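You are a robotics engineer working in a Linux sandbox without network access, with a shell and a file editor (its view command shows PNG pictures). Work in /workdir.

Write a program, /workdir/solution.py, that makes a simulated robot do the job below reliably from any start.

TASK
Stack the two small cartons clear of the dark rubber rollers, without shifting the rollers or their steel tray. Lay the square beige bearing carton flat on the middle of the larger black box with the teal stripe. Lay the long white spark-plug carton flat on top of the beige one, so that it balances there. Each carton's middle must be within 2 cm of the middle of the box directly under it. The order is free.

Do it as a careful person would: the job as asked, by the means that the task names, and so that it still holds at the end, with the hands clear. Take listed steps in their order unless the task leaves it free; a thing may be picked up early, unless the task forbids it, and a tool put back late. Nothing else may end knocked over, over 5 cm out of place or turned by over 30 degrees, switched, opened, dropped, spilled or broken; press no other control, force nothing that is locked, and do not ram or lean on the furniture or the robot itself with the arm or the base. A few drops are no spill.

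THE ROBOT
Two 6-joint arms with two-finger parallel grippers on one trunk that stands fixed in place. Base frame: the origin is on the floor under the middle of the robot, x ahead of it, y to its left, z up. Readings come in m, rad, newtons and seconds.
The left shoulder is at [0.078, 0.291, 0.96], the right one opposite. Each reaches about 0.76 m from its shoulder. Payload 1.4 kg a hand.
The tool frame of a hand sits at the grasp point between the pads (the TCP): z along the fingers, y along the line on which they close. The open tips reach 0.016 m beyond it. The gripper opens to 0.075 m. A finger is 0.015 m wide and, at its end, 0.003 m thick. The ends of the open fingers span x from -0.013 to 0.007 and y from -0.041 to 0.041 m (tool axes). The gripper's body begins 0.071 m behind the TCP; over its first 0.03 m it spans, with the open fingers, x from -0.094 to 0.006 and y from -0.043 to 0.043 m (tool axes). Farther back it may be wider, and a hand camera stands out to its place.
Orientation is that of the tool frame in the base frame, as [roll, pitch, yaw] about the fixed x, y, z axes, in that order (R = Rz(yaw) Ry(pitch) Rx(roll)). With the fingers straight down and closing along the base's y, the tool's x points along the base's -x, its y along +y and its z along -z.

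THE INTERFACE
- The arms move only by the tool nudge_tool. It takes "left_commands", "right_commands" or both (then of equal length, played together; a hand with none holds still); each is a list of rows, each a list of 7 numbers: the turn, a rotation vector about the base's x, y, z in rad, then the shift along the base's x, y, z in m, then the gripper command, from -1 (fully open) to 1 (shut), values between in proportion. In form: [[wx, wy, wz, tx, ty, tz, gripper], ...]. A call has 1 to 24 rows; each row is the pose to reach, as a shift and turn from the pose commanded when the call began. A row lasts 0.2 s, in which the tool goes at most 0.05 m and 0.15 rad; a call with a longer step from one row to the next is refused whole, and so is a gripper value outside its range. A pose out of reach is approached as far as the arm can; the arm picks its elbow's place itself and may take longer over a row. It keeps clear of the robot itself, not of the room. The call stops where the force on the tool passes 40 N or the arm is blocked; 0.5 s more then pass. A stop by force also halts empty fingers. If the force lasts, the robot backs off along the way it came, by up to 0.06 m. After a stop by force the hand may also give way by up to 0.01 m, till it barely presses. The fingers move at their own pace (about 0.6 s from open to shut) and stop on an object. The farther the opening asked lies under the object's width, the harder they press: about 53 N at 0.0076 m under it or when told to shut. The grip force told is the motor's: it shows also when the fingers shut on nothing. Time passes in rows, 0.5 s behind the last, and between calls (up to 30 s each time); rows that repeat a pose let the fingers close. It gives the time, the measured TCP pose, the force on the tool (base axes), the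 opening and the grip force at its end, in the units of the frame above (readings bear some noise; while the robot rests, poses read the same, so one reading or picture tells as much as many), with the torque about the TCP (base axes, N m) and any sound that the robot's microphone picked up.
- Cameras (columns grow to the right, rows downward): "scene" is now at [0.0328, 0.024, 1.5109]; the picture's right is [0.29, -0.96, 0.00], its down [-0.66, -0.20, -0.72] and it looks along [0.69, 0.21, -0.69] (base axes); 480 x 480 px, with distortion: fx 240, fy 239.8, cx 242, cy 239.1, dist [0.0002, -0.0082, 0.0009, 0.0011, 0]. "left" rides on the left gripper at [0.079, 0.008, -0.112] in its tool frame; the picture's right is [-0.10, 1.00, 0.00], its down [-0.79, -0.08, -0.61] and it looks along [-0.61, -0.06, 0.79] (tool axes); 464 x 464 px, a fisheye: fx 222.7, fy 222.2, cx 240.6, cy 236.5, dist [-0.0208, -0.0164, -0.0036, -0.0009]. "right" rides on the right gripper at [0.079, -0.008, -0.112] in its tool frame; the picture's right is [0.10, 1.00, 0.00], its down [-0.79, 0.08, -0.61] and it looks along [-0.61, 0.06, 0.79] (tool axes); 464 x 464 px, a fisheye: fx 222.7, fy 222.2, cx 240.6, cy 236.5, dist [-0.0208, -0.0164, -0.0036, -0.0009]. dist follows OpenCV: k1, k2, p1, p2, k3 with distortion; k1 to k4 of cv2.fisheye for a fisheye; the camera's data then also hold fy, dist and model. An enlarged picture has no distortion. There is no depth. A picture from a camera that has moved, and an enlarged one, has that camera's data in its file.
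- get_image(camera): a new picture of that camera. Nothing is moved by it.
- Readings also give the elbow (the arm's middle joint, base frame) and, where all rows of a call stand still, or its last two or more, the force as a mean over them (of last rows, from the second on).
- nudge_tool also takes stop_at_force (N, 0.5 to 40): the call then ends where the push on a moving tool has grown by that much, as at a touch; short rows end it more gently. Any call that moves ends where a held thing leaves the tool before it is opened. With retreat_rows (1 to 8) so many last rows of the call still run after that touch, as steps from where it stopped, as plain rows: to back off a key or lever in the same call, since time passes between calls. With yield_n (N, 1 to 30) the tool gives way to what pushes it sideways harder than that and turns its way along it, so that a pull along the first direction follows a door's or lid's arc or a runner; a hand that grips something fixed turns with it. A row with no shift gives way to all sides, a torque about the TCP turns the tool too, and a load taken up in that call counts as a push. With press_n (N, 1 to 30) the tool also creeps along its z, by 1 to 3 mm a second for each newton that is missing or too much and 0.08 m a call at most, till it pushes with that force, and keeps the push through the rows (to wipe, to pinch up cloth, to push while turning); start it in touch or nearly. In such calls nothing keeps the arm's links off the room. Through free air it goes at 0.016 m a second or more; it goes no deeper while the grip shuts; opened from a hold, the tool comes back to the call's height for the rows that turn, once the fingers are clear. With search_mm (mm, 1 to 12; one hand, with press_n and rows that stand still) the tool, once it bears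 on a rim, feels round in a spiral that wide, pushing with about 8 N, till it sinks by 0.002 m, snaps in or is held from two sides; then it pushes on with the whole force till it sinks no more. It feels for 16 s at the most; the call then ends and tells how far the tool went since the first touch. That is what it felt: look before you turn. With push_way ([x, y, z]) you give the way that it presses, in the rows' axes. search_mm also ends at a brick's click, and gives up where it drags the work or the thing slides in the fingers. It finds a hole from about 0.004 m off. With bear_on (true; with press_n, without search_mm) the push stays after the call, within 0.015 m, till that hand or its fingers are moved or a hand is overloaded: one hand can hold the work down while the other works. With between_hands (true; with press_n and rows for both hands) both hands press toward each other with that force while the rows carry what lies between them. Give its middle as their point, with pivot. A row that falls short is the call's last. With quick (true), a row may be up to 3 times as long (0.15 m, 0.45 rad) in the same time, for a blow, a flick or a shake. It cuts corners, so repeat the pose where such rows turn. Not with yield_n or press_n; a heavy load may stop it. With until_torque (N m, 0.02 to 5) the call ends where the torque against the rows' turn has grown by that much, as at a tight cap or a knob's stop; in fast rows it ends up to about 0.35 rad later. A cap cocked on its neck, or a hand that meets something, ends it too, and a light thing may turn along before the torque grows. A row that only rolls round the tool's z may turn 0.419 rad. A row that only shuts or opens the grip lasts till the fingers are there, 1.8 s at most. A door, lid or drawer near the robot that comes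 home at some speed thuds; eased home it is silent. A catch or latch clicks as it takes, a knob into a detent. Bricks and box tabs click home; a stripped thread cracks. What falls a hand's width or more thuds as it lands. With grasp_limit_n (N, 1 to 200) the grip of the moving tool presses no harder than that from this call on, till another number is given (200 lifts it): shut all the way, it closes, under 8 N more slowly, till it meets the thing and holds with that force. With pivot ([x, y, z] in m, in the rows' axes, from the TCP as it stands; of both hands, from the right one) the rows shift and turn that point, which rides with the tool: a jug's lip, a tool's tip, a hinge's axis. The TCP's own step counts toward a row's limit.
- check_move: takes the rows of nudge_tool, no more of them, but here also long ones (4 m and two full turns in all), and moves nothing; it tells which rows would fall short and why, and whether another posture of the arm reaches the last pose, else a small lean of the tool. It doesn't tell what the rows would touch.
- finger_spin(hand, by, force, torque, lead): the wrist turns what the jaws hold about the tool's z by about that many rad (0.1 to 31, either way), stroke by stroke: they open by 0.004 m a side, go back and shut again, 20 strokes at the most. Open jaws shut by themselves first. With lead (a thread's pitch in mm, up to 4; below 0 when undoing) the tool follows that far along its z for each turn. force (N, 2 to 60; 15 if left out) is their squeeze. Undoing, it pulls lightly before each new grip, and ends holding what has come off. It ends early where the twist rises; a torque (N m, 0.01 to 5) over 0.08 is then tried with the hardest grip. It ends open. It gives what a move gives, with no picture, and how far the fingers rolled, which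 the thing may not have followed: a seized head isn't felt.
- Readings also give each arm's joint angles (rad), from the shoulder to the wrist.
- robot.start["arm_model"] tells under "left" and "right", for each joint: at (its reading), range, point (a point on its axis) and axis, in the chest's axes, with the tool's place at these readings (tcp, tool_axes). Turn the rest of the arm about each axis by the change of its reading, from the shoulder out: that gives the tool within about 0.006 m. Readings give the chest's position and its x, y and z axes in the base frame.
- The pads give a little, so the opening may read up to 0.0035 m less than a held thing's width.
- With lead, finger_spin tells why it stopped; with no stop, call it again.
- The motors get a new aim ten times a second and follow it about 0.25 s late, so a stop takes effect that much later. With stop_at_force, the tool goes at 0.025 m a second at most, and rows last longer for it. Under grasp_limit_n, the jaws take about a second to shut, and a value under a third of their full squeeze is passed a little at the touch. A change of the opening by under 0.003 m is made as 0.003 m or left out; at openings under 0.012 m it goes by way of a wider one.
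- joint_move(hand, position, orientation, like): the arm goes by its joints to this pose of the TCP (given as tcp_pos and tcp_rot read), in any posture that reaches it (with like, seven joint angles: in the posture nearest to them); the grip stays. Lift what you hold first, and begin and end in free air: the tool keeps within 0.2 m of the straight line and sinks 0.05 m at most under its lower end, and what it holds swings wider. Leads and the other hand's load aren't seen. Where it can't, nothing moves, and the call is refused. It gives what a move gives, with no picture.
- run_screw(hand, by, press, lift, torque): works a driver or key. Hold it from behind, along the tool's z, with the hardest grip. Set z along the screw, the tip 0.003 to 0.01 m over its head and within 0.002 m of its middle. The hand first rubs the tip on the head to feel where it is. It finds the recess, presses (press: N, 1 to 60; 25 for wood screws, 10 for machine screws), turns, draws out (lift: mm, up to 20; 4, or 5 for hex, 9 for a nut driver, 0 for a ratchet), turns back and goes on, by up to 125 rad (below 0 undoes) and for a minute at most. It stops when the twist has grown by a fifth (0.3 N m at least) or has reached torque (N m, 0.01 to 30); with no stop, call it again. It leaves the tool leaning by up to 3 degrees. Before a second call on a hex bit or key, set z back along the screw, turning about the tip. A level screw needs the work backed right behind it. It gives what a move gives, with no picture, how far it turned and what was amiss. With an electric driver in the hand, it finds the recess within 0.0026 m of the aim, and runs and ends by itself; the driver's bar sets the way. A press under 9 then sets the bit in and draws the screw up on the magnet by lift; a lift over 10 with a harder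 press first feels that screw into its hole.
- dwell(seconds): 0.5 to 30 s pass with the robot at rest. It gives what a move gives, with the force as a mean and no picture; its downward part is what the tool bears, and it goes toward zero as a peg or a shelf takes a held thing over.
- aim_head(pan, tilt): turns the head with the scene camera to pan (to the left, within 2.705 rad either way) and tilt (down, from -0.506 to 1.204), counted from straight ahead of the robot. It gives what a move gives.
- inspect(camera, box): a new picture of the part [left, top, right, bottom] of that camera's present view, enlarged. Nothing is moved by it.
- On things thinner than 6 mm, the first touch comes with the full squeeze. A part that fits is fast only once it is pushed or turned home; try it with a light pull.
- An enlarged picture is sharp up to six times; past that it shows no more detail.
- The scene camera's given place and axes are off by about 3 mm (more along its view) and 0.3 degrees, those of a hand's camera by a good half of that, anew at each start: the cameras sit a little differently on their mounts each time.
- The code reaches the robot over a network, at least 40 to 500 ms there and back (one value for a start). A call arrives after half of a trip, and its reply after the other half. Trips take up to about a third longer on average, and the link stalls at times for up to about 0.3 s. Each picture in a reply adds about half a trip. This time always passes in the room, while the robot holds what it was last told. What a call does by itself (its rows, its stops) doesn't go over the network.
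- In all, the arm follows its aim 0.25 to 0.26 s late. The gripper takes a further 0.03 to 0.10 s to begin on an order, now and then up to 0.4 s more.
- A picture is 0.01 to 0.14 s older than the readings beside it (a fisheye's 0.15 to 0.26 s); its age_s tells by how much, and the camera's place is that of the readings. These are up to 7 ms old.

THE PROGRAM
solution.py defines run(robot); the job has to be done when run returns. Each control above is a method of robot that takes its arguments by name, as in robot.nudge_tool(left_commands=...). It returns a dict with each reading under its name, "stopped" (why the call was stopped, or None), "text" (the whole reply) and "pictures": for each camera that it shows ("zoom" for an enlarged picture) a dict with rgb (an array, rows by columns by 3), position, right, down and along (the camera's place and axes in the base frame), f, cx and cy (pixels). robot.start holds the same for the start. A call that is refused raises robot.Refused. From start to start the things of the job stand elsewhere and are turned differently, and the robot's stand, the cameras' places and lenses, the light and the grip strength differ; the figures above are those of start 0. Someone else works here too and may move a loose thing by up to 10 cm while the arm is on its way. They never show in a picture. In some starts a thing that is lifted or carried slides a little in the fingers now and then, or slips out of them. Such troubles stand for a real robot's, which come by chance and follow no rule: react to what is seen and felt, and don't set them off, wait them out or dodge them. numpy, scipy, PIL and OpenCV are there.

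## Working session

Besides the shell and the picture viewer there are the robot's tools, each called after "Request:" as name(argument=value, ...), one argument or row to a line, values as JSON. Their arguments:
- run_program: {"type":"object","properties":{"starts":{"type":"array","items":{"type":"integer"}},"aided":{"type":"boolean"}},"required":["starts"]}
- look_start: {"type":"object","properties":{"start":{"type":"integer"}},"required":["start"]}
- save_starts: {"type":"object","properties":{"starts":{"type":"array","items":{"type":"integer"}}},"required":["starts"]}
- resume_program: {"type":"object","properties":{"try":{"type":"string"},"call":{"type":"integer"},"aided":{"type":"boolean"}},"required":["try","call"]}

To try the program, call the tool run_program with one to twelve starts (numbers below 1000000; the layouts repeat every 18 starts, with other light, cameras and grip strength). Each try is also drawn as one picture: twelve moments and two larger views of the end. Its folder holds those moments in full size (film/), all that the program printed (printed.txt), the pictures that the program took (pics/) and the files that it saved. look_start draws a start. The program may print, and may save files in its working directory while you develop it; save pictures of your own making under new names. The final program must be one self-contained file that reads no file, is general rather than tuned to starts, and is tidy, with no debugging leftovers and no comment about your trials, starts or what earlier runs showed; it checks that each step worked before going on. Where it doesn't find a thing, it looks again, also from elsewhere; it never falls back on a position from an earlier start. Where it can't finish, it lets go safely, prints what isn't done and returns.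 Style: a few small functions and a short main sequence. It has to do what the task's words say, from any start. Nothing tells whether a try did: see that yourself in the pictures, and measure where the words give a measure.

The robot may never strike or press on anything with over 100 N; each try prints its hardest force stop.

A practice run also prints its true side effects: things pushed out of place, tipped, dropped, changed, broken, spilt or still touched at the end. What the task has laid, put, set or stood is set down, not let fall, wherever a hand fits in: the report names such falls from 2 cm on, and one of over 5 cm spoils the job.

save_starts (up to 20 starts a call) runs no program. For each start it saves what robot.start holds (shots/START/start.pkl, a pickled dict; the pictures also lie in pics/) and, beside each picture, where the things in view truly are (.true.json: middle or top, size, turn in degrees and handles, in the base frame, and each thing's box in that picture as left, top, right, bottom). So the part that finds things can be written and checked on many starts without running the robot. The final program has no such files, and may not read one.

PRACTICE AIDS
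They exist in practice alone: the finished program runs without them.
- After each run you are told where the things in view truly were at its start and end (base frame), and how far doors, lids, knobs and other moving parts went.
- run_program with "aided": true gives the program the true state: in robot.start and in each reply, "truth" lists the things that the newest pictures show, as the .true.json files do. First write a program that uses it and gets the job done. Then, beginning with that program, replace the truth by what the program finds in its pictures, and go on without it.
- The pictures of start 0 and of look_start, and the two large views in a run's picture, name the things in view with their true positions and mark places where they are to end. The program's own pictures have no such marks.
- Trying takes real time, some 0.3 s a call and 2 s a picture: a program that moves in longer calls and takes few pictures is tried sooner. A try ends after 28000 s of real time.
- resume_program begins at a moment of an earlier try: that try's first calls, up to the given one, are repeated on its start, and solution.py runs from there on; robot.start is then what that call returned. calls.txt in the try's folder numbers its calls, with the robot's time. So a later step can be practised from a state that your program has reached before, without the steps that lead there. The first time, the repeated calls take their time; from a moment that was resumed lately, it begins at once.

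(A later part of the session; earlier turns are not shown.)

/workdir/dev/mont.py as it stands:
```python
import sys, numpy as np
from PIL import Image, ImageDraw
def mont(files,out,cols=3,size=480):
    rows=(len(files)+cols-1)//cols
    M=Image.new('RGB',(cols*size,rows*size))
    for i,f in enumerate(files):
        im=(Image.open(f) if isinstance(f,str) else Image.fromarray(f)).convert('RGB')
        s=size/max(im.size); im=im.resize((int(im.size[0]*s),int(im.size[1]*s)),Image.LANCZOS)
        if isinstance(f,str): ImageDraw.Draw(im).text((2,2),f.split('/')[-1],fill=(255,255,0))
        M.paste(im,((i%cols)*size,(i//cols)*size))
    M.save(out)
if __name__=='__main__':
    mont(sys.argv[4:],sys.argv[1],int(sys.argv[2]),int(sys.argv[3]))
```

Request:
run_program(
  starts=[3,20,41,62,83,102],
  aided=true,
)

```text
start 3: the program ran to its end; ended at 32 s after 26 calls; force stops 0; side effects: none; picture: runs/004_start3/film.png
truly, at the start (base frame, m): bearing box middle [0.693, -0.072, 0.842], turned 0.0 degrees; brake shoe box middle [0.583, 0.162, 0.82], turned 91.0 degrees; spark plug box middle [0.587, -0.09, 0.85], turned 0.0 degrees; blast air valve middle [0.388, 0.38, 0.935], turned to -0.0 degrees (shut 0.0, open 90.0); handlebar grip middle [0.62, -0.127, 0.819], turned 0.0 degrees; handlebar grip middle [0.62, -0.09, 0.819], turned 0.0 degrees; steel parts tray middle [0.62, -0.09, 0.812], turned 0.0 degrees; handlebar grip middle [0.62, -0.053, 0.819], turned 0.0 degrees
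truly, at the end (base frame, m): bearing box middle [0.693, -0.072, 0.842], turned 0.0 degrees; brake shoe box middle [0.583, 0.162, 0.82], turned 91.0 degrees; spark plug box middle [0.587, -0.09, 0.85], turned 0.0 degrees; filter press door middle [0.774, 0.037, 0.934], turned to 0.0 degrees (shut 0.0, open 110.0); handlebar grip middle [0.62, -0.053, 0.819], turned 0.0 degrees; handlebar grip middle [0.62, -0.09, 0.819], turned 0.0 degrees; steel parts tray middle [0.62, -0.09, 0.812], turned 0.0 degrees; blast air valve middle [0.388, 0.38, 0.935], turned to -0.0 degrees (shut 0.0, open 90.0); filter press key middle [0.776, 0.04, 1.13], slid to -0.0 (shut 0.0, open 0.004); handlebar grip middle [0.62, -0.127, 0.819], turned 0.0 degrees; filter press ram middle [0.86, 0.04, 1.057], slid to 0.0 (shut 0.0, open 0.155)
truly, parts that move: blast air valve turns from 0 (shut) to 90 (open) degrees: -0 at the start, -0 to -0 on the way, -0 at the end; filter press door turns from 0 (shut) to 110 (open) degrees: 0 at the start, 0 to 0 on the way, 0 at the end; filter press key slides from 0 (shut) to 4 (open) mm: -0 at the start, -0 to -0 on the way, -0 at the end; filter press ram slides from 0 (shut) to 155 (open) mm: 0 at the start, 0 to 0 on the way, 0 at the end
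right [ 0.61981452 -0.08490457  0.90891306] [0.6191, -0.0862, 0.9008] None

start 20: the program ran to its end; ended at 34 s after 26 calls; force stops 0; side effects: none; picture: runs/004_start20/film.png
truly, at the start (base frame, m): bearing box middle [0.643, -0.072, 0.842], turned 0.0 degrees; brake shoe box middle [0.596, 0.163, 0.82], turned 75.0 degrees; spark plug box middle [0.537, -0.09, 0.85], turned 0.0 degrees; blast air valve middle [0.338, 0.38, 0.935], turned to -0.0 degrees (shut 0.0, open 90.0); handlebar grip middle [0.57, -0.127, 0.819], turned 0.0 degrees; handlebar grip middle [0.57, -0.09, 0.819], turned 0.0 degrees; handlebar grip middle [0.57, -0.053, 0.819], turned 0.0 degrees; steel parts tray middle [0.57, -0.09, 0.812], turned 0.0 degrees; filter press door middle [0.724, 0.037, 0.934], turned to 0.0 degrees (shut 0.0, open 110.0)
truly, at the end (base frame, m): bearing box middle [0.643, -0.072, 0.842], turned 0.0 degrees; brake shoe box middle [0.596, 0.163, 0.82], turned 75.0 degrees; spark plug box middle [0.537, -0.09, 0.85], turned 0.0 degrees; filter press door middle [0.724, 0.037, 0.934], turned to 0.0 degrees (shut 0.0, open 110.0); handlebar grip middle [0.57, -0.053, 0.819], turned 0.0 degrees; filter press key middle [0.726, 0.04, 1.13], slid to -0.0 (shut 0.0, open 0.004); filter press ram middle [0.81, 0.04, 1.057], slid to 0.0 (shut 0.0, open 0.155); handlebar grip middle [0.57, -0.09, 0.819], turned 0.0 degrees; steel parts tray middle [0.57, -0.09, 0.812], turned 0.0 degrees; handlebar grip middle [0.57, -0.127, 0.819], turned 0.0 degrees
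truly, parts that move: blast air valve turns from 0 (shut) to 90 (open) degrees: -0 at the start, -0 to -0 on the way, -0 at the end; filter press door turns from 0 (shut) to 110 (open) degrees: 0 at the start, 0 to 0 on the way, 0 at the end; filter press key slides from 0 (shut) to 4 (open) mm: -0 at the start, -0 to -0 on the way, -0 at the end; filter press ram slides from 0 (shut) to 155 (open) mm: 0 at the start, 0 to 0 on the way, 0 at the end
left [0.596 0.163 0.895] [0.5965, 0.1597, 0.9031] None

start 41: the program ran to its end; ended at 41 s after 29 calls; force stops 0; side effects: none; picture: runs/004_start41/film.png
truly, at the start (base frame, m): bearing box middle [0.643, -0.022, 0.842], turned 0.0 degrees; brake shoe box middle [0.658, 0.155, 0.82], turned 85.0 degrees; spark plug box middle [0.537, -0.04, 0.85], turned 0.0 degrees; blast air valve middle [0.338, 0.43, 0.935], turned to -0.0 degrees (shut 0.0, open 90.0); handlebar grip middle [0.57, -0.077, 0.819], turned 0.0 degrees; handlebar grip middle [0.57, -0.04, 0.819], turned 0.0 degrees; steel parts tray middle [0.57, -0.04, 0.812], turned 0.0 degrees; handlebar grip middle [0.57, -0.003, 0.819], turned 0.0 degrees; filter press door middle [0.724, 0.087, 0.934], turned to 0.0 degrees (shut 0.0, open 110.0); filter press key middle [0.726, 0.09, 1.13], slid to -0.0 (shut 0.0, open 0.004)
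truly, at the end (base frame, m): bearing box middle [0.643, -0.022, 0.842], turned 0.0 degrees; brake shoe box middle [0.658, 0.155, 0.82], turned 85.0 degrees; spark plug box middle [0.537, -0.04, 0.85], turned 0.0 degrees; handlebar grip middle [0.57, -0.003, 0.819], turned 0.0 degrees; handlebar grip middle [0.57, -0.04, 0.819], turned 0.0 degrees; steel parts tray middle [0.57, -0.04, 0.812], turned 0.0 degrees; handlebar grip middle [0.57, -0.077, 0.819], turned 0.0 degrees; filter press door middle [0.724, 0.087, 0.934], turned to 0.0 degrees (shut 0.0, open 110.0); drain jug middle [0.729, -0.238, 0.875], turned -160.0 degrees; filter press ram middle [0.81, 0.09, 1.057], slid to 0.0 (shut 0.0, open 0.155); filter press key middle [0.726, 0.09, 1.13], slid to -0.0 (shut 0.0, open 0.004)
truly, parts that move: blast air valve turns from 0 (shut) to 90 (open) degrees: -0 at the start, -0 to -0 on the way, -0 at the end; filter press door turns from 0 (shut) to 110 (open) degrees: 0 at the start, 0 to 0 on the way, 0 at the end; filter press key slides from 0 (shut) to 4 (open) mm: -0 at the start, -0 to -0 on the way, -0 at the end; filter press ram slides from 0 (shut) to 155 (open) mm: 0 at the start, 0 to 0 on the way, 0 at the end
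right [ 0.56981452 -0.03490457  0.90891306] [0.5674, -0.0337, 0.9011] None
left [0.658 0.155 0.95 ] [0.6569, 0.1535, 0.9584] None
left [ 0.59773561 -0.01401867  0.89056726] [0.5964, -0.0181, 0.9014] None

start 62: the program ran to its end; ended at 40 s after 29 calls; force stops 0; side effects: none; picture: runs/004_start62/film.png
truly, at the start (base frame, m): bearing box middle [0.643, -0.022, 0.842], turned 0.0 degrees; brake shoe box middle [0.528, 0.124, 0.82], turned -15.0 degrees; spark plug box middle [0.537, -0.04, 0.85], turned 0.0 degrees; blast air valve middle [0.338, 0.43, 0.935], turned to -0.0 degrees (shut 0.0, open 90.0); handlebar grip middle [0.57, -0.003, 0.819], turned 0.0 degrees; handlebar grip middle [0.57, -0.04, 0.819], turned 0.0 degrees; steel parts tray middle [0.57, -0.04, 0.812], turned 0.0 degrees; handlebar grip middle [0.57, -0.077, 0.819], turned 0.0 degrees; filter press door middle [0.724, 0.087, 0.934], turned to 0.0 degrees (shut 0.0, open 110.0); filter press key middle [0.726, 0.09, 1.13], slid to -0.0 (shut 0.0, open 0.004)
truly, at the end (base frame, m): bearing box middle [0.643, -0.022, 0.842], turned 0.0 degrees; brake shoe box middle [0.528, 0.124, 0.82], turned -15.0 degrees; spark plug box middle [0.537, -0.04, 0.85], turned 0.0 degrees; handlebar grip middle [0.57, -0.003, 0.819], turned 0.0 degrees; handlebar grip middle [0.57, -0.04, 0.819], turned 0.0 degrees; steel parts tray middle [0.57, -0.04, 0.812], turned 0.0 degrees; handlebar grip middle [0.57, -0.077, 0.819], turned 0.0 degrees; filter press door middle [0.724, 0.087, 0.934], turned to 0.0 degrees (shut 0.0, open 110.0); drain jug middle [0.729, -0.238, 0.875], turned -160.0 degrees; filter press key middle [0.726, 0.09, 1.13], slid to -0.0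 (shut 0.0, open 0.004); filter press ram middle [0.81, 0.09, 1.057], slid to 0.0 (shut 0.0, open 0.155)
truly, parts that move: blast air valve turns from 0 (shut) to 90 (open) degrees: -0 at the start, -0 to -0 on the way, -0 at the end; filter press door turns from 0 (shut) to 110 (open) degrees: 0 at the start, 0 to 0 on the way, 0 at the end; filter press key slides from 0 (shut) to 4 (open) mm: -0 at the start, -0 to -0 on the way, -0 at the end; filter press ram slides from 0 (shut) to 155 (open) mm: 0 at the start, 0 to 0 on the way, 0 at the end
left [0.528 0.124 0.95 ] [0.5258, 0.1225, 0.9394] None
left [ 0.59773561 -0.01401867  0.89056726] [0.597, -0.0165, 0.9003] None

start 83: the program ran to its end; ended at 39 s after 26 calls; force stops 0; side effects: none; picture: runs/004_start83/film.png
truly, at the start (base frame, m): bearing box middle [0.643, -0.072, 0.842], turned 0.0 degrees; brake shoe box middle [0.546, 0.092, 0.82], turned 138.0 degrees; spark plug box middle [0.537, -0.09, 0.85], turned 0.0 degrees; handlebar grip middle [0.57, -0.127, 0.819], turned 0.0 degrees; handlebar grip middle [0.57, -0.09, 0.819], turned 0.0 degrees; steel parts tray middle [0.57, -0.09, 0.812], turned 0.0 degrees; handlebar grip middle [0.57, -0.053, 0.819], turned 0.0 degrees; blast air valve middle [0.338, 0.38, 0.935], turned to -0.0 degrees (shut 0.0, open 90.0); drain jug middle [0.729, -0.288, 0.875], turned -160.0 degrees
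truly, at the end (base frame, m): bearing box middle [0.643, -0.072, 0.842], turned 0.0 degrees; brake shoe box middle [0.546, 0.092, 0.82], turned 138.0 degrees; spark plug box middle [0.537, -0.09, 0.85], turned 0.0 degrees; filter press door middle [0.724, 0.037, 0.934], turned to 0.0 degrees (shut 0.0, open 110.0); handlebar grip middle [0.57, -0.053, 0.819], turned 0.0 degrees; handlebar grip middle [0.57, -0.09, 0.819], turned 0.0 degrees; steel parts tray middle [0.57, -0.09, 0.812], turned 0.0 degrees; handlebar grip middle [0.57, -0.127, 0.819], turned 0.0 degrees; filter press key middle [0.726, 0.04, 1.13], slid to -0.0 (shut 0.0, open 0.004); filter press ram middle [0.81, 0.04, 1.057], slid to 0.0 (shut 0.0, open 0.155); drain jug middle [0.729, -0.288, 0.875], turned -160.0 degrees
truly, parts that move: blast air valve turns from 0 (shut) to 90 (open) degrees: -0 at the start, -0 to -0 on the way, -0 at the end; filter press door turns from 0 (shut) to 110 (open) degrees: 0 at the start, 0 to 0 on the way, 0 at the end; filter press key slides from 0 (shut) to 4 (open) mm: -0 at the start, -0 to -0 on the way, -0 at the end; filter press ram slides from 0 (shut) to 155 (open) mm: 0 at the start, 0 to 0 on the way, 0 at the end
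left [0.546 0.092 0.95 ] [0.545, 0.0937, 0.9415] None

start 102: the program ran to its end; ended at 30 s after 29 calls; force stops 0; side effects: none; picture: runs/004_start102/film.png
truly, at the start (base frame, m): bearing box middle [0.643, 0.028, 0.842], turned 0.0 degrees; brake shoe box middle [0.557, 0.194, 0.82], turned -2.0 degrees; spark plug box middle [0.537, 0.01, 0.85], turned 0.0 degrees; blast air valve middle [0.338, 0.48, 0.935], turned to -0.0 degrees (shut 0.0, open 90.0); handlebar grip middle [0.57, 0.047, 0.819], turned 0.0 degrees; handlebar grip middle [0.57, 0.01, 0.819], turned 0.0 degrees; steel parts tray middle [0.57, 0.01, 0.812], turned 0.0 degrees; handlebar grip middle [0.57, -0.027, 0.819], turned 0.0 degrees; filter press door middle [0.724, 0.137, 0.934], turned to 0.0 degrees (shut 0.0, open 110.0)
truly, at the end (base frame, m): bearing box middle [0.643, 0.028, 0.842], turned 0.0 degrees; brake shoe box middle [0.557, 0.194, 0.82], turned -2.0 degrees; spark plug box middle [0.537, 0.01, 0.85], turned 0.0 degrees; handlebar grip middle [0.57, 0.047, 0.819], turned 0.0 degrees; handlebar grip middle [0.57, 0.01, 0.819], turned 0.0 degrees; steel parts tray middle [0.57, 0.01, 0.812], turned 0.0 degrees; handlebar grip middle [0.57, -0.027, 0.819], turned 0.0 degrees; filter press door middle [0.724, 0.137, 0.934], turned to 0.0 degrees (shut 0.0, open 110.0); drain jug middle [0.729, -0.188, 0.875], turned -160.0 degrees; filter press ram middle [0.81, 0.14, 1.057], slid to 0.0 (shut 0.0, open 0.155); filter press key middle [0.726, 0.14, 1.13], slid to -0.0 (shut 0.0, open 0.004)
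truly, parts that move: blast air valve turns from 0 (shut) to 90 (open) degrees: -0 at the start, -0 to -0 on the way, -0 at the end; filter press door turns from 0 (shut) to 110 (open) degrees: 0 at the start, 0 to 0 on the way, 0 at the end; filter press key slides from 0 (shut) to 4 (open) mm: -0 at the start, -0 to -0 on the way, -0 at the end; filter press ram slides from 0 (shut) to 155 (open) mm: 0 at the start, 0 to 0 on the way, 0 at the end
right [0.50192362 0.00693121 0.91622107] [0.5049, 0.008, 0.9255] None
right [0.5182926  0.00836331 0.8853179 ] [0.5182, 0.0109, 0.8943] None
right [0.56981452 0.01509543 0.90891306] [0.5677, 0.0176, 0.8995] None
left [0.557 0.194 0.95 ] [0.5567, 0.1928, 0.9411] None
left [0.59773561 0.03598133 0.89056726] [0.5982, 0.0349, 0.9002] None
```

```bash
cd /workdir/dev; cat > viz.py <<'E'
import pickle, numpy as np, cv2, itertools
from scipy.spatial.transform import Rotation as Rot
from mont import mont
def proj(c,P):
    d=(np.asarray(P)-c['position'])@np.array([c['right'],c['down'],c['along']]).T
    if c.get('model')=='fisheye':
        r=np.hypot(d[...,0],d[...,1]);t=np.arctan2(r,d[...,2]);k=c['dist']
        s=t*(1+k[0]*t**2+k[1]*t**4+k[2]*t**6+k[3]*t**8)/r
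    else: s=1/d[...,2]
    return np.stack([c['cx']+c['f']*d[...,0]*s,c['cy']+c.get('fy',c['f'])*d[...,1]*s],-1)
def tpose(t):
    T=np.eye(4);T[:3,3]=t['centre'];T[:3,:3]=Rot.from_euler('ZY',[t['yaw'],t['tilt']],degrees=True).as_matrix();return T
def draw(im,c,T,size,col,s=1,off=(0,0)):
    for ax in range(3):
        for a,b in itertools.product([-1,1],repeat=2):
            P=np.zeros((8,3));P[:,ax]=np.linspace(-1,1,8);P[:,(ax+1)%3]=a;P[:,(ax+2)%3]=b
            cl=T[:3,:3].T@(c['position']-T[:3,3]); h=np.array(size)/2
            if a*cl[(ax+1)%3]<h[(ax+1)%3] and b*cl[(ax+2)%3]<h[(ax+2)%3]: continue
            u=proj(c,(P*h)@T[:3,:3].T+T[:3,3])
            cv2.polylines(im,[(((u-off+.5)*s-.5)*16).astype(np.int32)],False,col,1,cv2.LINE_AA,4)
E
cat > /tmp/b.py <<'E'
import sys; sys.path.insert(0,'/workdir/dev')
from viz import *
ims=[]
for st in [41,62]:
    L=pickle.load(open(f'/workdir/runs/004_start{st}/log.pkl','rb'))
    T=[t for t in L[0][2]['truth'] if 'box' in t['name'] or 'tray' in t['name']]
    for tag,k,r in L:
        if tag in('spark hover','spark near','bear hover','black high','black hover'):
            c=list(r['pictures'].values())[0]; im=c['rgb'].copy()
            for t in T: draw(im,c,tpose(t),t['size'],(255,0,0))
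            ims.append(im[:340])
Image=__import__('PIL.Image').Image
Image.fromarray(np.vstack([np.hstack(ims[i*3:i*3+3]) for i in range(4)])).save('/tmp/m.png')
E
python3 /tmp/b.py
```

```text
(no output)
```

View /tmp/m.png

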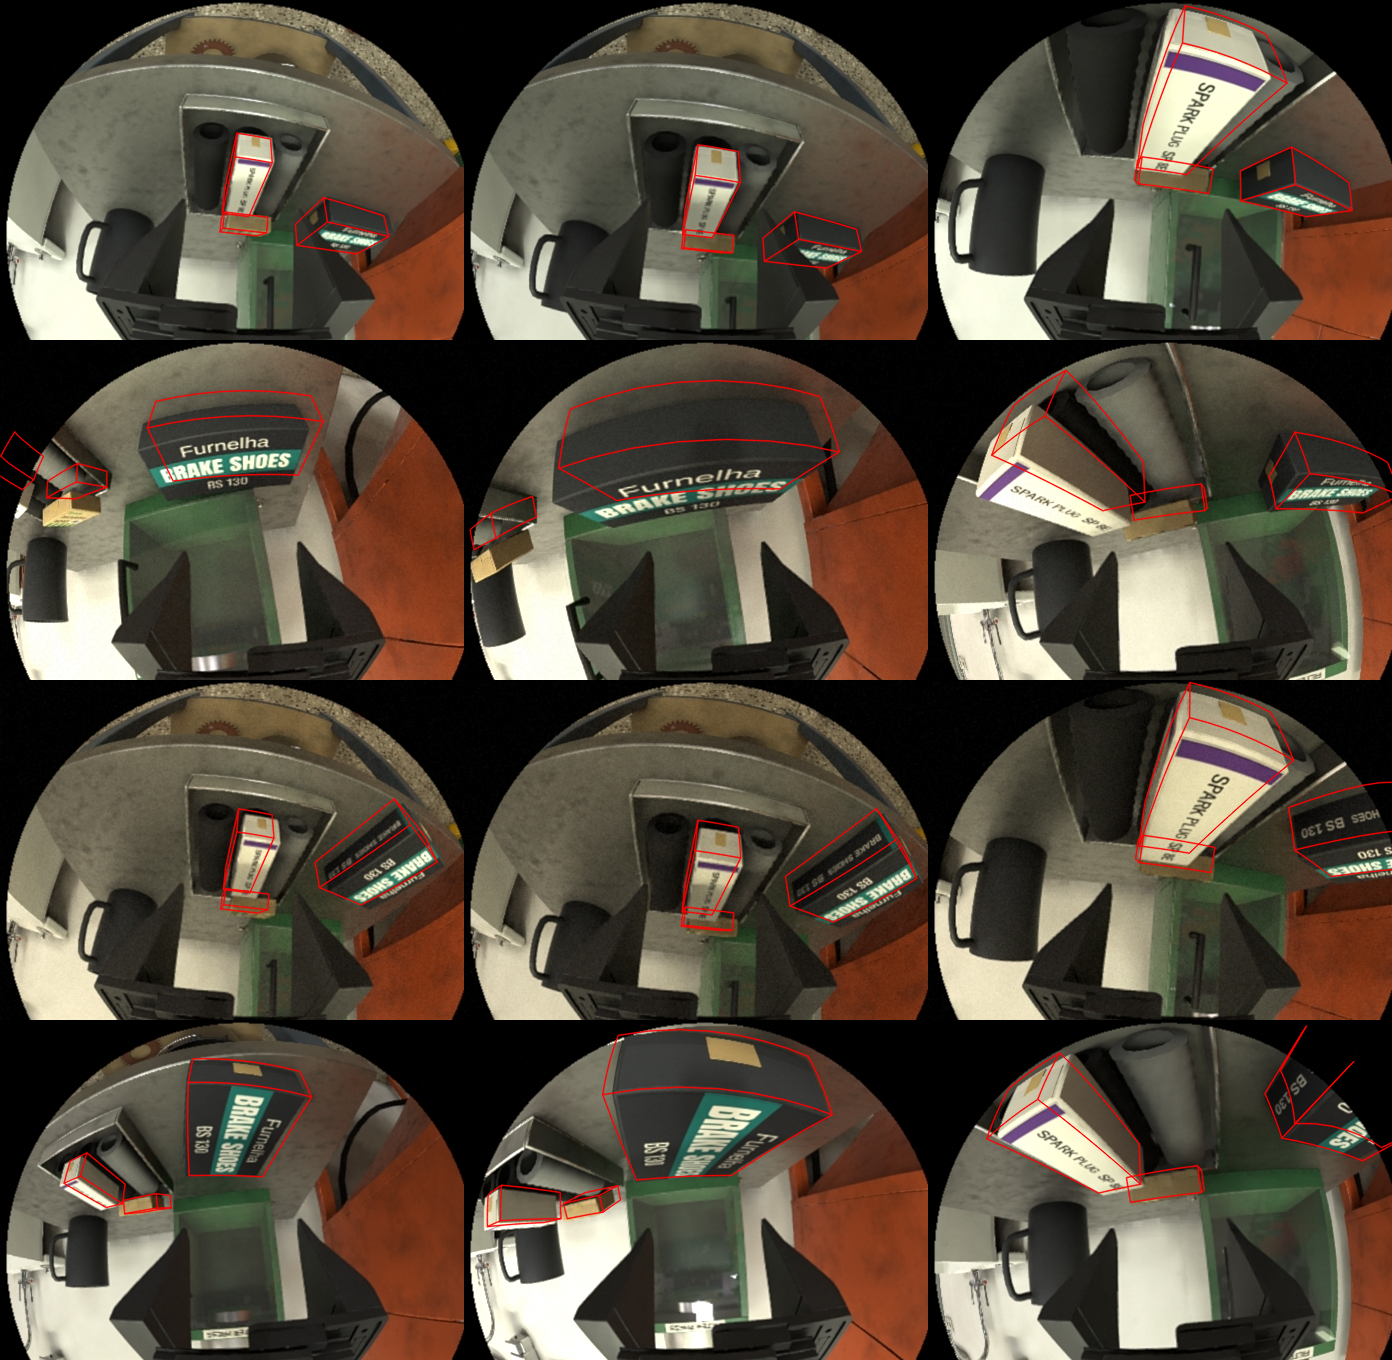

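```bash
cd /workdir/dev; cat > /tmp/b.py <<'E'
import sys; sys.path.insert(0,'/workdir/dev')
from viz import *
np.set_printoptions(precision=2,suppress=True,linewidth=200)
ims=[]
for st in [3,20,41,62,83,102]:
    L=pickle.load(open(f'/workdir/runs/004_start{st}/log.pkl','rb'))
    T={t['name']:t for t in L[0][2]['truth']}
    c=L[1][2]['pictures']['zoom']; im=c['rgb']; ims.append(im)
    lg=np.log(cv2.GaussianBlur(im.astype(np.float32),(0,0),1)+8)
    f=np.dstack([lg[...,0]-lg[...,1],lg[...,1]-lg[...,2],lg.mean(2)])
    med=np.median(f.reshape(-1,3),0)
    print(st,'median',med,np.exp(med[2])-8)
    def at(name,pts):
        P=tpose(T[name]); u=proj(c,np.array(pts)@P[:3,:3].T+P[:3,3]).round().astype(int)
        return np.median(f[u[:,1],u[:,0]],0)-med
    g=np.linspace(-.6,.6,7)
    print('  beige top',at('bearing box',[(a*.0275,b*.0275,.01) for a in g for b in g]),'side',at('bearing box',[(-.0275,b*.0275,a*.005) for a in g for b in g]),'white',at('spark plug box',[(a*.04,b*.012,.014) for a in g for b in g]),'black',at('brake shoe box',[(a*.1,b*.03,.02) for a in g for b in (-1,1)]),'teal',at('brake shoe box',[(a*.066,b*.012,.02) for a in (-1,1) for b in g]))
mont(ims,'/tmp/m.png',3,480)
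E
python3 /tmp/b.py
```

```text
3 median [-0.05  0.18  4.62] 93.06083
  beige top [0.07 0.21 0.5 ] side [0.1  0.2  0.51] white [ 0.03 -0.17  0.93] black [-0.04 -0.12 -0.45] teal [-0.85 -0.04  0.05]
20 median [-0.01  0.17  4.55] 86.97436
  beige top [0.01 0.15 0.49] side [0.1  0.23 0.61] white [ 0.01 -0.12  0.98] black [-0.15 -0.05 -0.45] teal [-0.57 -0.03 -0.07]
41 median [0.   0.17 4.67] 98.4124
  beige top [0.05 0.23 0.38] side [0.12 0.26 0.45] white [-0.   -0.14  0.86] black [-0.05 -0.07 -0.61] teal [-0.36 -0.05 -0.3 ]
62 median [0.02 0.17 4.42] 74.7762
  beige top [0.07 0.23 0.47] side [0.12 0.26 0.45] white [-0.01 -0.02  0.98] black [-0.04 -0.07 -0.49] teal [-0.51  0.   -0.06]
83 median [0.02 0.18 4.49] 80.824875
  beige top [0.08 0.23 0.54] side [0.1  0.21 0.48] white [-0.02 -0.08  1.02] black [-0.04 -0.1  -0.48] teal [-0.62 -0.05 -0.06]
102 median [0.02 0.18 4.57] 88.24246
  beige top [0.08 0.25 0.43] side [0.12 0.25 0.4 ] white [-0.01 -0.02  0.93] black [-0.03 -0.08 -0.55] teal [-0.27 -0.07 -0.16]
```

View /tmp/m.png

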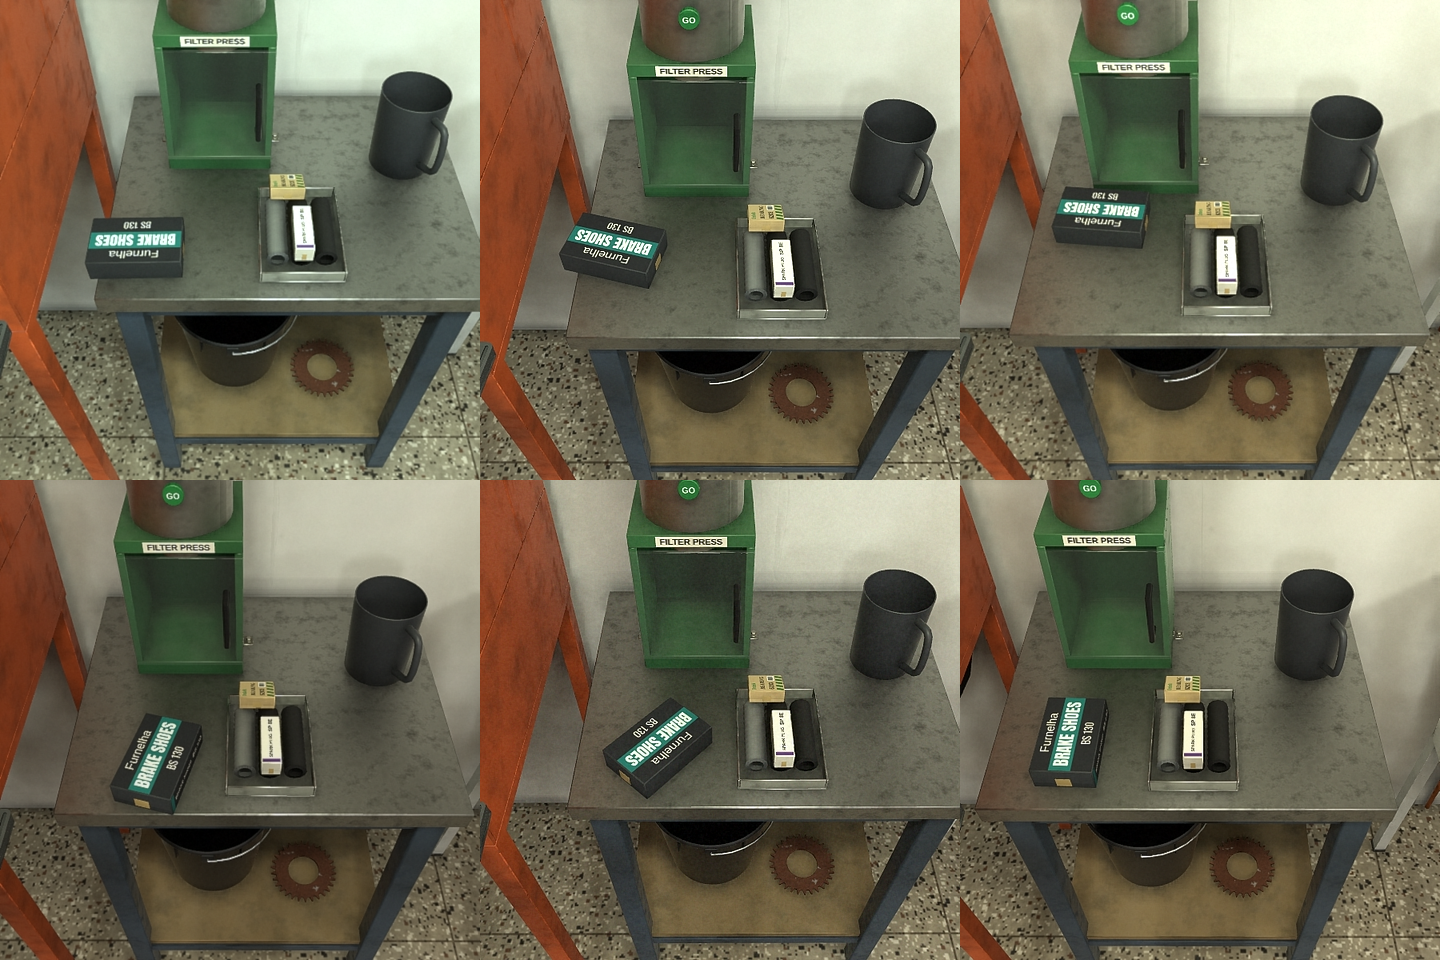

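```bash
cd /workdir/dev; cat > /tmp/b.py <<'E'
import sys; sys.path.insert(0,'/workdir/dev')
from viz import *
np.set_printoptions(precision=2,suppress=True,linewidth=200)
ims=[]
for st in [3,102]:
    L=pickle.load(open(f'/workdir/runs/004_start{st}/log.pkl','rb'))
    T={t['name']:t for t in L[0][2]['truth']}
    c=L[4][2]['pictures']['zoom']; im=c['rgb']
    P=tpose(T['brake shoe box']); g=np.mgrid[-.08:.08:480j,-.08:.08:480j]
    u=proj(c,np.dstack([g[1],-g[0],g[0]*0+.02])@P[:3,:3].T+P[:3,3]).astype(np.float32)
    r=cv2.remap(im,u[...,0],u[...,1],cv2.INTER_LINEAR)
    r=(255*(r/255.)**0.6).astype(np.uint8)
    for i in range(0,480,30): r[i,:12]=(255,0,0)
    ims.append(r)
mont(ims,'/tmp/m.png',2,480)
E
python3 /tmp/b.py
```

```text
(no output)
```

View /tmp/m.png

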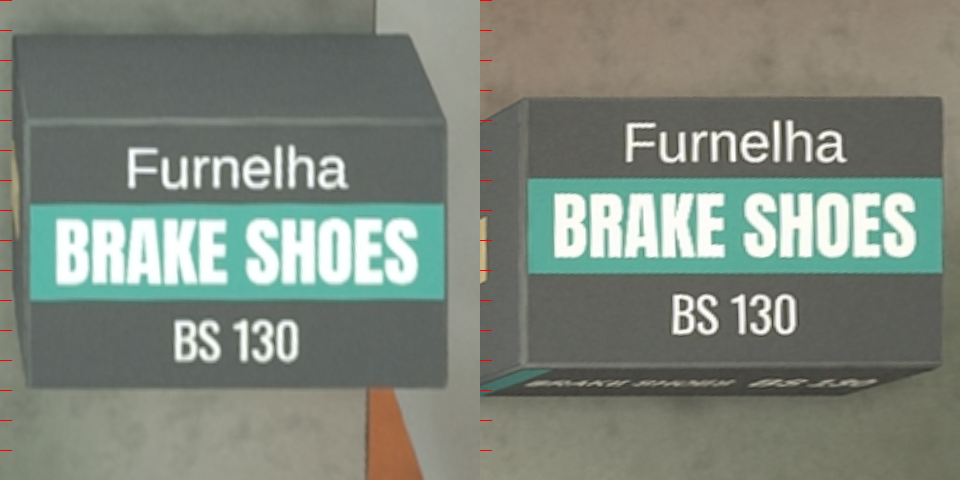

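```bash
cd /workdir/dev; cat > p1_see.py <<'E'
"""Stack the bearing carton on the black box and the spark-plug carton on the bearing carton."""
from itertools import product

import cv2
import numpy as np
from numpy.linalg import inv, norm
from scipy.spatial.transform import Rotation

# Poses are 4x4 matrices in the base frame; lengths are in metres.
SIZE = {
    "beige": np.array([0.055, 0.055, 0.020]),
    "white": np.array([0.085, 0.028, 0.028]),
    "black": np.array([0.140, 0.090, 0.040]),
    "tray": np.array([0.180, 0.130, 0.025]),
    "press": np.array([0.160, 0.180, 0.260]),
}
STRIPE = (-0.0137, 0.018)  # the teal band across the black box's top
TABLE_TOP = 0.80
DEG = np.pi / 180
RNG = np.random.default_rng(0)


# ---------------------------------------------------------------- geometry

def pose(shift=(0, 0, 0), turn=(0, 0, 0)):
    """Pose(s) from shift(s) and rotation vector(s)."""
    shift, turn = np.broadcast_arrays(np.asarray(shift, float), np.asarray(turn, float))
    out = np.zeros(shift.shape[:-1] + (4, 4))
    out[..., :3, :3] = Rotation.from_rotvec(turn.reshape(-1, 3).copy()).as_matrix().reshape(turn.shape + (3,))
    out[..., :3, 3], out[..., 3, 3] = shift, 1
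    return out


def apply(poses, points):
    return points @ np.swapaxes(poses[..., :3, :3], -1, -2) + poses[..., None, :3, 3]


def ramp(value, low, high):
    return np.clip((value - low) / (high - low), 0, 1)


def hidden(eye, points, boxes):
    """Which points are behind one of the boxes (pose, size), seen from the eye."""
    out = np.zeros(len(points), bool)
    for place, size in boxes:
        start, ends = apply(inv(place), eye[None]), apply(inv(place), points)
        cuts = (np.array([-size, size])[:, None] / 2 - start) / (ends - start + 1e-12)
        enter, leave = cuts.min(0).max(1), cuts.max(0).min(1)
        out |= (enter < leave) & (leave > 0) & (enter < 0.97)
    return out


# ---------------------------------------------------------------- seeing

SLOPES = 12  # edge maps, one for each direction of a line in the picture
COLOURS = ("beige", "white", "black", "teal", "press")


def edge_maps(rgb):
    """For each slope, how clearly a straight edge runs through each pixel (0 to 1)."""
    img = cv2.GaussianBlur(rgb.astype(np.float32), (0, 0), 0.7)
    light = cv2.GaussianBlur(img.mean(2), (0, 0), 5) + 25
    img = cv2.transform(img, np.array([[0.33, 0.33, 0.33], [1, -1, 0], [0.5, 0.5, -1]]))
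    dx, dy = (cv2.Sobel(img, -1, *d, scale=1 / 8) for d in ((1, 0), (0, 1)))
    v, u = np.mgrid[-6:7, -6:7]
    maps = []
    for slope in np.arange(SLOPES) * np.pi / SLOPES:
        c, s = float(np.cos(slope)), float(np.sin(slope))
        line = np.exp(-((u * c + v * s) / 4) ** 2 - ((v * c - u * s) / 0.7) ** 2)
        maps.append(norm(cv2.filter2D(dy * c - dx * s, -1, line / line.sum()), axis=2) / light)
    strongest = cv2.dilate(np.max(maps, 0), np.ones((5, 5)))
    return [(m / (strongest + 0.012)) ** 2 for m in maps]


def colour_maps(rgb):
    """How well each pixel fits each of COLOURS, judged against the picture's own grey."""
    log = np.log(cv2.GaussianBlur(rgb.astype(np.float32), (0, 0), 1) + 8)
    tone = np.dstack([log[..., 0] - log[..., 1], log[..., 1] - log[..., 2], log.mean(2)])
    red, yellow, light = np.moveaxis(tone - np.median(tone[rgb.max(2) > 25], 0), 2, 0)
    teal = ramp(red, -0.15, -0.35) * ramp(yellow, 0.2, 0.08)
    return [
        ramp(yellow, 0.07, 0.17) * ramp(red, -0.08, 0.02) * ramp(red, 0.5, 0.35) * ramp(light, -0.8, 0.2),
        ramp(light, 0.1, 0.75) * ramp(yellow, 0.18, 0.08),
        ramp(light, 0.0, -0.35) * ramp(np.hypot(red, yellow), 0.4, 0.25),
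        cv2.morphologyEx(teal, cv2.MORPH_CLOSE, np.ones((13, 13))),
        ramp(red, -0.1, -0.25) * ramp(yellow, 0.05, 0.2),
    ]


class View:
    """A picture, as edge and colour maps at three degrees of blur, with its camera."""

    def __init__(self, camera):
        self.camera, self.eye = camera, np.asarray(camera["position"])
        self.axes = np.array([camera[k] for k in ("right", "down", "along")]).T
        self.height, self.width = camera["rgb"].shape[:2]
        edges, colours = edge_maps(camera["rgb"]), colour_maps(camera["rgb"])
        self.levels = []
        for blur in (3, 1, 0):
            wide = [cv2.dilate(m, np.ones((2 * blur + 1,) * 2)) for m in edges] + colours
            maps = [cv2.GaussianBlur(m, (0, 0), blur + 0.3)[1:-1, 1:-1] for m in wide]
            self.levels.append(np.vstack([np.pad(m, 1) for m in maps]).astype(np.float32))

    def project(self, points):
        cam = self.camera
        x, y, z = np.moveaxis(((points - self.eye) @ self.axes).astype(np.float32), -1, 0)
        if cam.get("model") == "fisheye":
            side = np.hypot(x, y) + 1e-9
            angle = np.arctan2(side, z).clip(0, 1.4)
            scale = angle * np.polyval(np.float32([*cam["dist"][::-1], 1]), angle ** 2) / side
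        else:
            scale = 1 / np.maximum(z, 1e-3)
        return np.stack([cam["cx"] + cam["f"] * x * scale, cam["cy"] + cam.get("fy", cam["f"]) * y * scale], -1)

    def shows(self, pixels):
        off = (pixels - (self.width / 2, self.height / 2)) / (self.width / 2, self.height / 2)
        return norm(off, 2 if self.camera.get("model") == "fisheye" else np.inf, axis=-1) < 0.96

    def match(self, level, marks, poses):
        """How well the marks meet their maps for each of the poses (0 to 1)."""
        points, layers, weights = marks
        pixels = self.project(apply(poses, points))
        u = pixels[..., 0].clip(0, self.width - 1)
        v = pixels[..., 1].clip(0, self.height - 1) + self.height * layers
        return cv2.remap(self.levels[level], u.astype(np.float32), v.astype(np.float32), cv2.INTER_LINEAR) @ weights


def outline(name, eye):
    """Edges (start, end, weight) and coloured spots of a box that face the eye, in the box's frame."""
    half, axes = SIZE[name] / 2, np.eye(3)
    edges, spots = [], []
    for a, b, c in ((0, 1, 2), (1, 2, 0), (2, 0, 1)):
        for sb, sc in product((-1, 1), repeat=2):
            faces = int(sb * eye[b] > half[b]) + int(sc * eye[c] > half[c])
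            middle = (sb * axes[b] + sc * axes[c]) * half
            if faces:
                edges.append((middle - axes[a] * half, middle + axes[a] * half, 1 / faces))
        facing = (abs(eye[a]) - half[a]) / norm(eye) * half[b] * half[c]
        for u, v in product((-0.8, -0.27, 0.27, 0.8), repeat=2):
            if facing > 0:
                spots.append(((np.sign(eye[a]) * axes[a] + u * axes[b] + v * axes[c]) * half, name, facing))
    if name == "black" and eye[2] > half[2]:
        edges += [(np.array([-half[0], y, half[2]]), np.array([half[0], y, half[2]]), 1) for y in STRIPE]
        spots = [s for s in spots if s[0][2] < half[2] or abs(s[0][1]) > 0.02]
        share = sum(s[2] for s in spots) / 16
        spots += [((x, y, half[2]), "teal", share) for x in np.linspace(-0.06, 0.06, 8) for y in (-0.007, 0.011)]
    if name == "tray":
        spots = [((x, y, 0.015), "black", 1) for x in (-0.04, 0, 0.04) for y in (-0.037, 0.037)]
    return edges, spots


def marks_of(view, name, place, boxes):
    """Points of a box that the view should show, the map that each should meet, and their weights."""
    edges, spots = outline(name, apply(inv(place), view.eye[None])[0])
    steps = np.linspace(0.08, 0.92, 8)[:, None]
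    rim = np.vstack([a + steps * (b - a) for a, b, _ in edges])
    ahead = np.vstack([a + (steps + 0.05) * (b - a) for a, b, _ in edges])
    run = view.project(apply(place, ahead)) - view.project(apply(place, rim))
    slopes = np.round(np.arctan2(run[:, 1], run[:, 0]) / np.pi * SLOPES) % SLOPES
    along = np.sqrt(norm(run, axis=1)) * np.repeat([e[2] for e in edges], len(steps))
    area = np.array([s[2] for s in spots])
    points = np.vstack([rim, [s[0] for s in spots]])
    layers = np.r_[slopes, [SLOPES + COLOURS.index(s[1]) for s in spots]]
    weights = np.r_[0.7 * along / along.sum(), 0.3 * area / area.sum()]
    seen = view.shows(view.project(apply(place, points))) & ~hidden(view.eye, apply(place, points), boxes)
    return points, layers, weights * seen / max(weights @ seen, 0.4)


def fit(view, name, guess, frame, spread, boxes=(), count=150):
    """The pose near the guess that suits the view best, and its match (by differential evolution).

    spread: how far the guess may be off, as three shifts along and three turns about the frame's axes.
    """
    def poses(z):
        return frame @ pose(z[:, :3] * spread[:3], z[:, 3:] * spread[3:]) @ inv(frame) @ guess

    def score(z):
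        return view.match(level, marks, poses(z)) - 0.004 * (z ** 2).sum(1)

    crowd, best = RNG.normal(size=(count * 10, 6)) * (np.asarray(spread) > 0), guess
    for level in range(3):
        marks = marks_of(view, name, best, boxes)
        crowd = crowd[np.argsort(-score(crowd))[:count]]
        scores = score(crowd)
        for _ in range(20):
            leaders = crowd[RNG.choice(np.argsort(-scores)[:count // 4], count)]
            step = leaders - crowd + RNG.permutation(crowd) - RNG.permutation(crowd)
            trial = crowd + RNG.uniform(0.3, 1, (count, 1)) * step
            gain = score(trial) - scores
            crowd[gain > 0], scores = trial[gain > 0], scores + gain.clip(0)
        best = poses(crowd[[scores.argmax()]])[0]
    return best, float(view.match(2, marks_of(view, name, best, boxes), best[None])[0])
E
cat > p2_find.py <<'E'


def refit(view, name, guess, boxes=()):
    """Fit a box that stands freely: cartons at any height and lean, the others flat on the table."""
    ray = guess[:3, 3] - view.eye
    if name in ("beige", "white"):
        frame = pose(guess[:3, 3])
        frame[:3, 2] = ray / ray[2]
        return fit(view, name, guess, frame, (0.007, 0.007, 0.02, 0.15, 0.15, 0.15), boxes)
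    return fit(view, name, guess, pose(guess[:3, 3]), (0.008, 0.008, 0, 0, 0, 0.15), boxes)


def find(view, name, xs, ys, boxes=()):
    """Search a grid of places and all turns for a box; gives its pose and match."""
    height = 0.84 if name in ("beige", "white") else TABLE_TOP + SIZE[name][2] / 2
    grid = np.array(list(product(xs, ys, [height])))
    turns = {"press": [0], "beige": range(0, 90, 15), "black": range(0, 360, 15)}.get(name, range(0, 180, 15))
    seeds = []
    for turn in turns:
        places = pose(grid, (0, 0, turn * DEG))
        scores = view.match(0, marks_of(view, name, places[len(grid) // 2 + len(ys) // 2], ()), places)
        seeds.append((scores.max(), places[scores.argmax()]))
    seeds.sort(key=lambda seed: -seed[0])
    return max((refit(view, name, place, boxes) for _, place in seeds[:3]), key=lambda found: found[1])
E
cat > t_scene.py <<'E'
import sys,time
from viz import *
exec(open('p1_see.py').read()+open('p2_find.py').read())
np.set_printoptions(precision=1,suppress=True,linewidth=200)
NM={'bearing box':'beige','spark plug box':'white','brake shoe box':'black','steel parts tray':'tray'}
ims=[]
for st in [3,20,41,62,83,102]:
    L=pickle.load(open(f'/workdir/runs/004_start{st}/log.pkl','rb'))
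    T={NM[t['name']]:tpose(t) for t in L[0][2]['truth'] if t['name'] in NM}
    T['press']=pose(T['tray'][:3,3]*[1,1,0]+[.24,.13,.93])
    t0=time.time()
    V=View(L[0][2]['pictures']['scene']); t1=time.time()
    P,s=find(V,'press',np.arange(.55,1.1,.015),np.arange(-.3,.4,.015))
    print(st,'press',(P[:3,3]-T['press'][:3,3])*1000,round(s,2),round(t1-t0,2),round(time.time()-t1,2))
    c=L[1][2]['pictures']['zoom'];V=View(c); im=cv2.resize(c['rgb'],None,fx=2,fy=2)
    draw(im,c,P,SIZE['press'],(255,0,0),2)
    for n in ['white','beige','black','tray']:
        t1=time.time()
        Q,s=find(V,n,P[0,3]+np.arange(-.36,0.05,.008),P[1,3]+np.arange(-.42,.2,.008))
        e=Rot.from_matrix(Q[:3,:3]).as_euler('ZYX',degrees=True)
        print('  ',n,(Q[:3,3]-T[n][:3,3])*1000,e,round(s,2),round(time.time()-t1,2),end=' | ')
        draw(im,c,Q,SIZE[n],(255,0,0),2)
        if n!='tray':
            Z=View(L[{'beige':2,'white':3,'black':4}[n]][2]['pictures']['zoom'])
            Q,s=refit(Z,n,Q); print((Q[:3,3]-T[n][:3,3])*1000,Rot.from_matrix(Q[:3,:3]).as_euler('ZYX',degrees=True),round(s,2),end='')
        print()
    ims.append(im[40:720,80:760])
mont(ims,'/tmp/m.png',3,480)
E
python3 t_scene.py
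```

```text
Traceback (most recent call last):
  File "/workdir/dev/t_scene.py", line 10, in <module>
    T['press']=pose(T['tray'][:3,3]*[1,1,0]+[.24,.13,.93])
                    ~^^^^^^^^
KeyError: 'tray'
```

```bash
cd /workdir/dev; sed -i "s/^    T\['press'\]=/    T['tray']=pose(T['white'][:3,3]+[.033,0,-.0375])\n    T['press']=/" t_scene.py; python3 t_scene.py
```

```text
3 press [12.5  0.   0. ] 0.59 0.34 0.04
   white [11.2 -3.9 -5.2] [-2.3  5.4 -3.3] 0.81 0.32 | [ 14.7  -4.  -10.4] [0.8 4.7 1.8] 0.81
   beige [14.4 -3.2 -8.8] [  2.1 -36.5  -2.6] 0.66 0.23 | [ 3.2 -3.   1.9] [ -0.3 -38.5  -3. ] 0.67
   black [ 6.3 -0.8  0. ] [90.9  0.   0. ] 0.67 0.63 | [ 5.9 -1.2  0. ] [90.9  0.   0. ] 0.65
   tray [ 226.  -217.5    0. ] [164.6   0.    0. ] 0.51 0.27 | 
20 press [-15.2   2.2   0. ] 0.55 0.34 0.05
   white [  1.5  -0.3 -15.8] [-2.   3.1 -3.7] 0.82 0.34 | [  3.3   0.  -19. ] [0.6 5.1 1.4] 0.81
   beige [ -1.6   1.  -12.4] [  1.9 -33.   -2.1] 0.66 0.28 | [-8.4  1.2 -6. ] [ -0.5 -35.6  -3.1] 0.66
   black [-11.3   1.1   0. ] [74.6  0.   0. ] 0.63 0.76 | [-11.6  -0.2   0. ] [74.7  0.   0. ] 0.6
   tray [ 237.3 -220.1    0. ] [163.7   0.    0. ] 0.53 0.24 | 
41 press [-3.   7.2  0. ] 0.55 0.32 0.05
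   white [ 1.2  4.7 -7. ] [-0.2  6.6 -0. ] 0.84 0.39 | [  8.    3.7 -17.5] [0.3 5.6 0.7] 0.83
   beige [ 2.2  5.3 -9.8] [  0.3 -33.3   1. ] 0.7 0.24 | [-3.1  4.8 -4.3] [ -0.9 -35.1  -0.7] 0.69
   black [-5.2  5.3  0. ] [85.  0.  0.] 0.64 0.63 | [-5.2  5.   0. ] [84.8  0.   0. ] 0.65
   tray [ 248.  -213.1    0. ] [167.8   0.    0. ] 0.53 0.25 | 
62 press [-3.9 -1.4  0. ] 0.59 0.34 0.05
   white [  9.7  -2.8 -19. ] [-0.2  7.1 -0.2] 0.84 0.4 | [  7.8  -3.2 -17.5] [-0.3  5.4  0. ] 0.84
   beige [-3.9 -1.8 -2.9] [  0.6 -34.2   0.8] 0.7 0.25 | [-4.4 -2.3 -3.1] [  0.7 -35.2  -0.3] 0.69
   black [-4.6 -2.2  0. ] [-15.2   0.    0. ] 0.68 0.66 | [-4.8 -2.5  0. ] [-15.   0.   0.] 0.66
   tray [ 249.  -221.6    0. ] [167.4   0.    0. ] 0.52 0.26 | 
83 press [8.8 3.6 0. ] 0.59 0.36 0.05
   white [ 16.7  -0.7 -13.3] [-2.8  2.4 -4.8] 0.83 0.35 | [ 16.5   0.2 -13.5] [0.4 4.4 1.3] 0.81
   beige [14.9  0.7 -9.7] [  1.1 -32.8  -2.2] 0.66 0.25 | [ 9.7  1.2 -4.8] [ -0.4 -35.5  -3.4] 0.65
   black [6.1 2.6 0. ] [137.9   0.    0. ] 0.66 0.86 | [6.2 2.4 0. ] [138.   0.   0.] 0.62
   tray [ 269.8 -224.9    0. ] [163.7   0.    0. ] 0.55 0.24 | 
102 press [8.6 3.2 0. ] 0.56 0.33 0.06
   white [ 6.2  2.  -1.6] [1.3 5.7 1. ] 0.83 0.43 | [ 12.2   1.4 -10.1] [-1.1  5.6 -1.8] 0.85
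   beige [-0.5  1.2  6.5] [ -0.7 -35.    0.1] 0.69 0.26 | [-1.7  1.   6.3] [ -0.8 -36.1   0.1] 0.69
   black [5.4 2.5 0. ] [-2.  0.  0.] 0.74 0.63 | [4.7 2.3 0. ] [-2.  0.  0.] 0.75
   tray [  4.5 -11.1   0. ] [-0.  0.  0.] 0.55 0.24 | 
```

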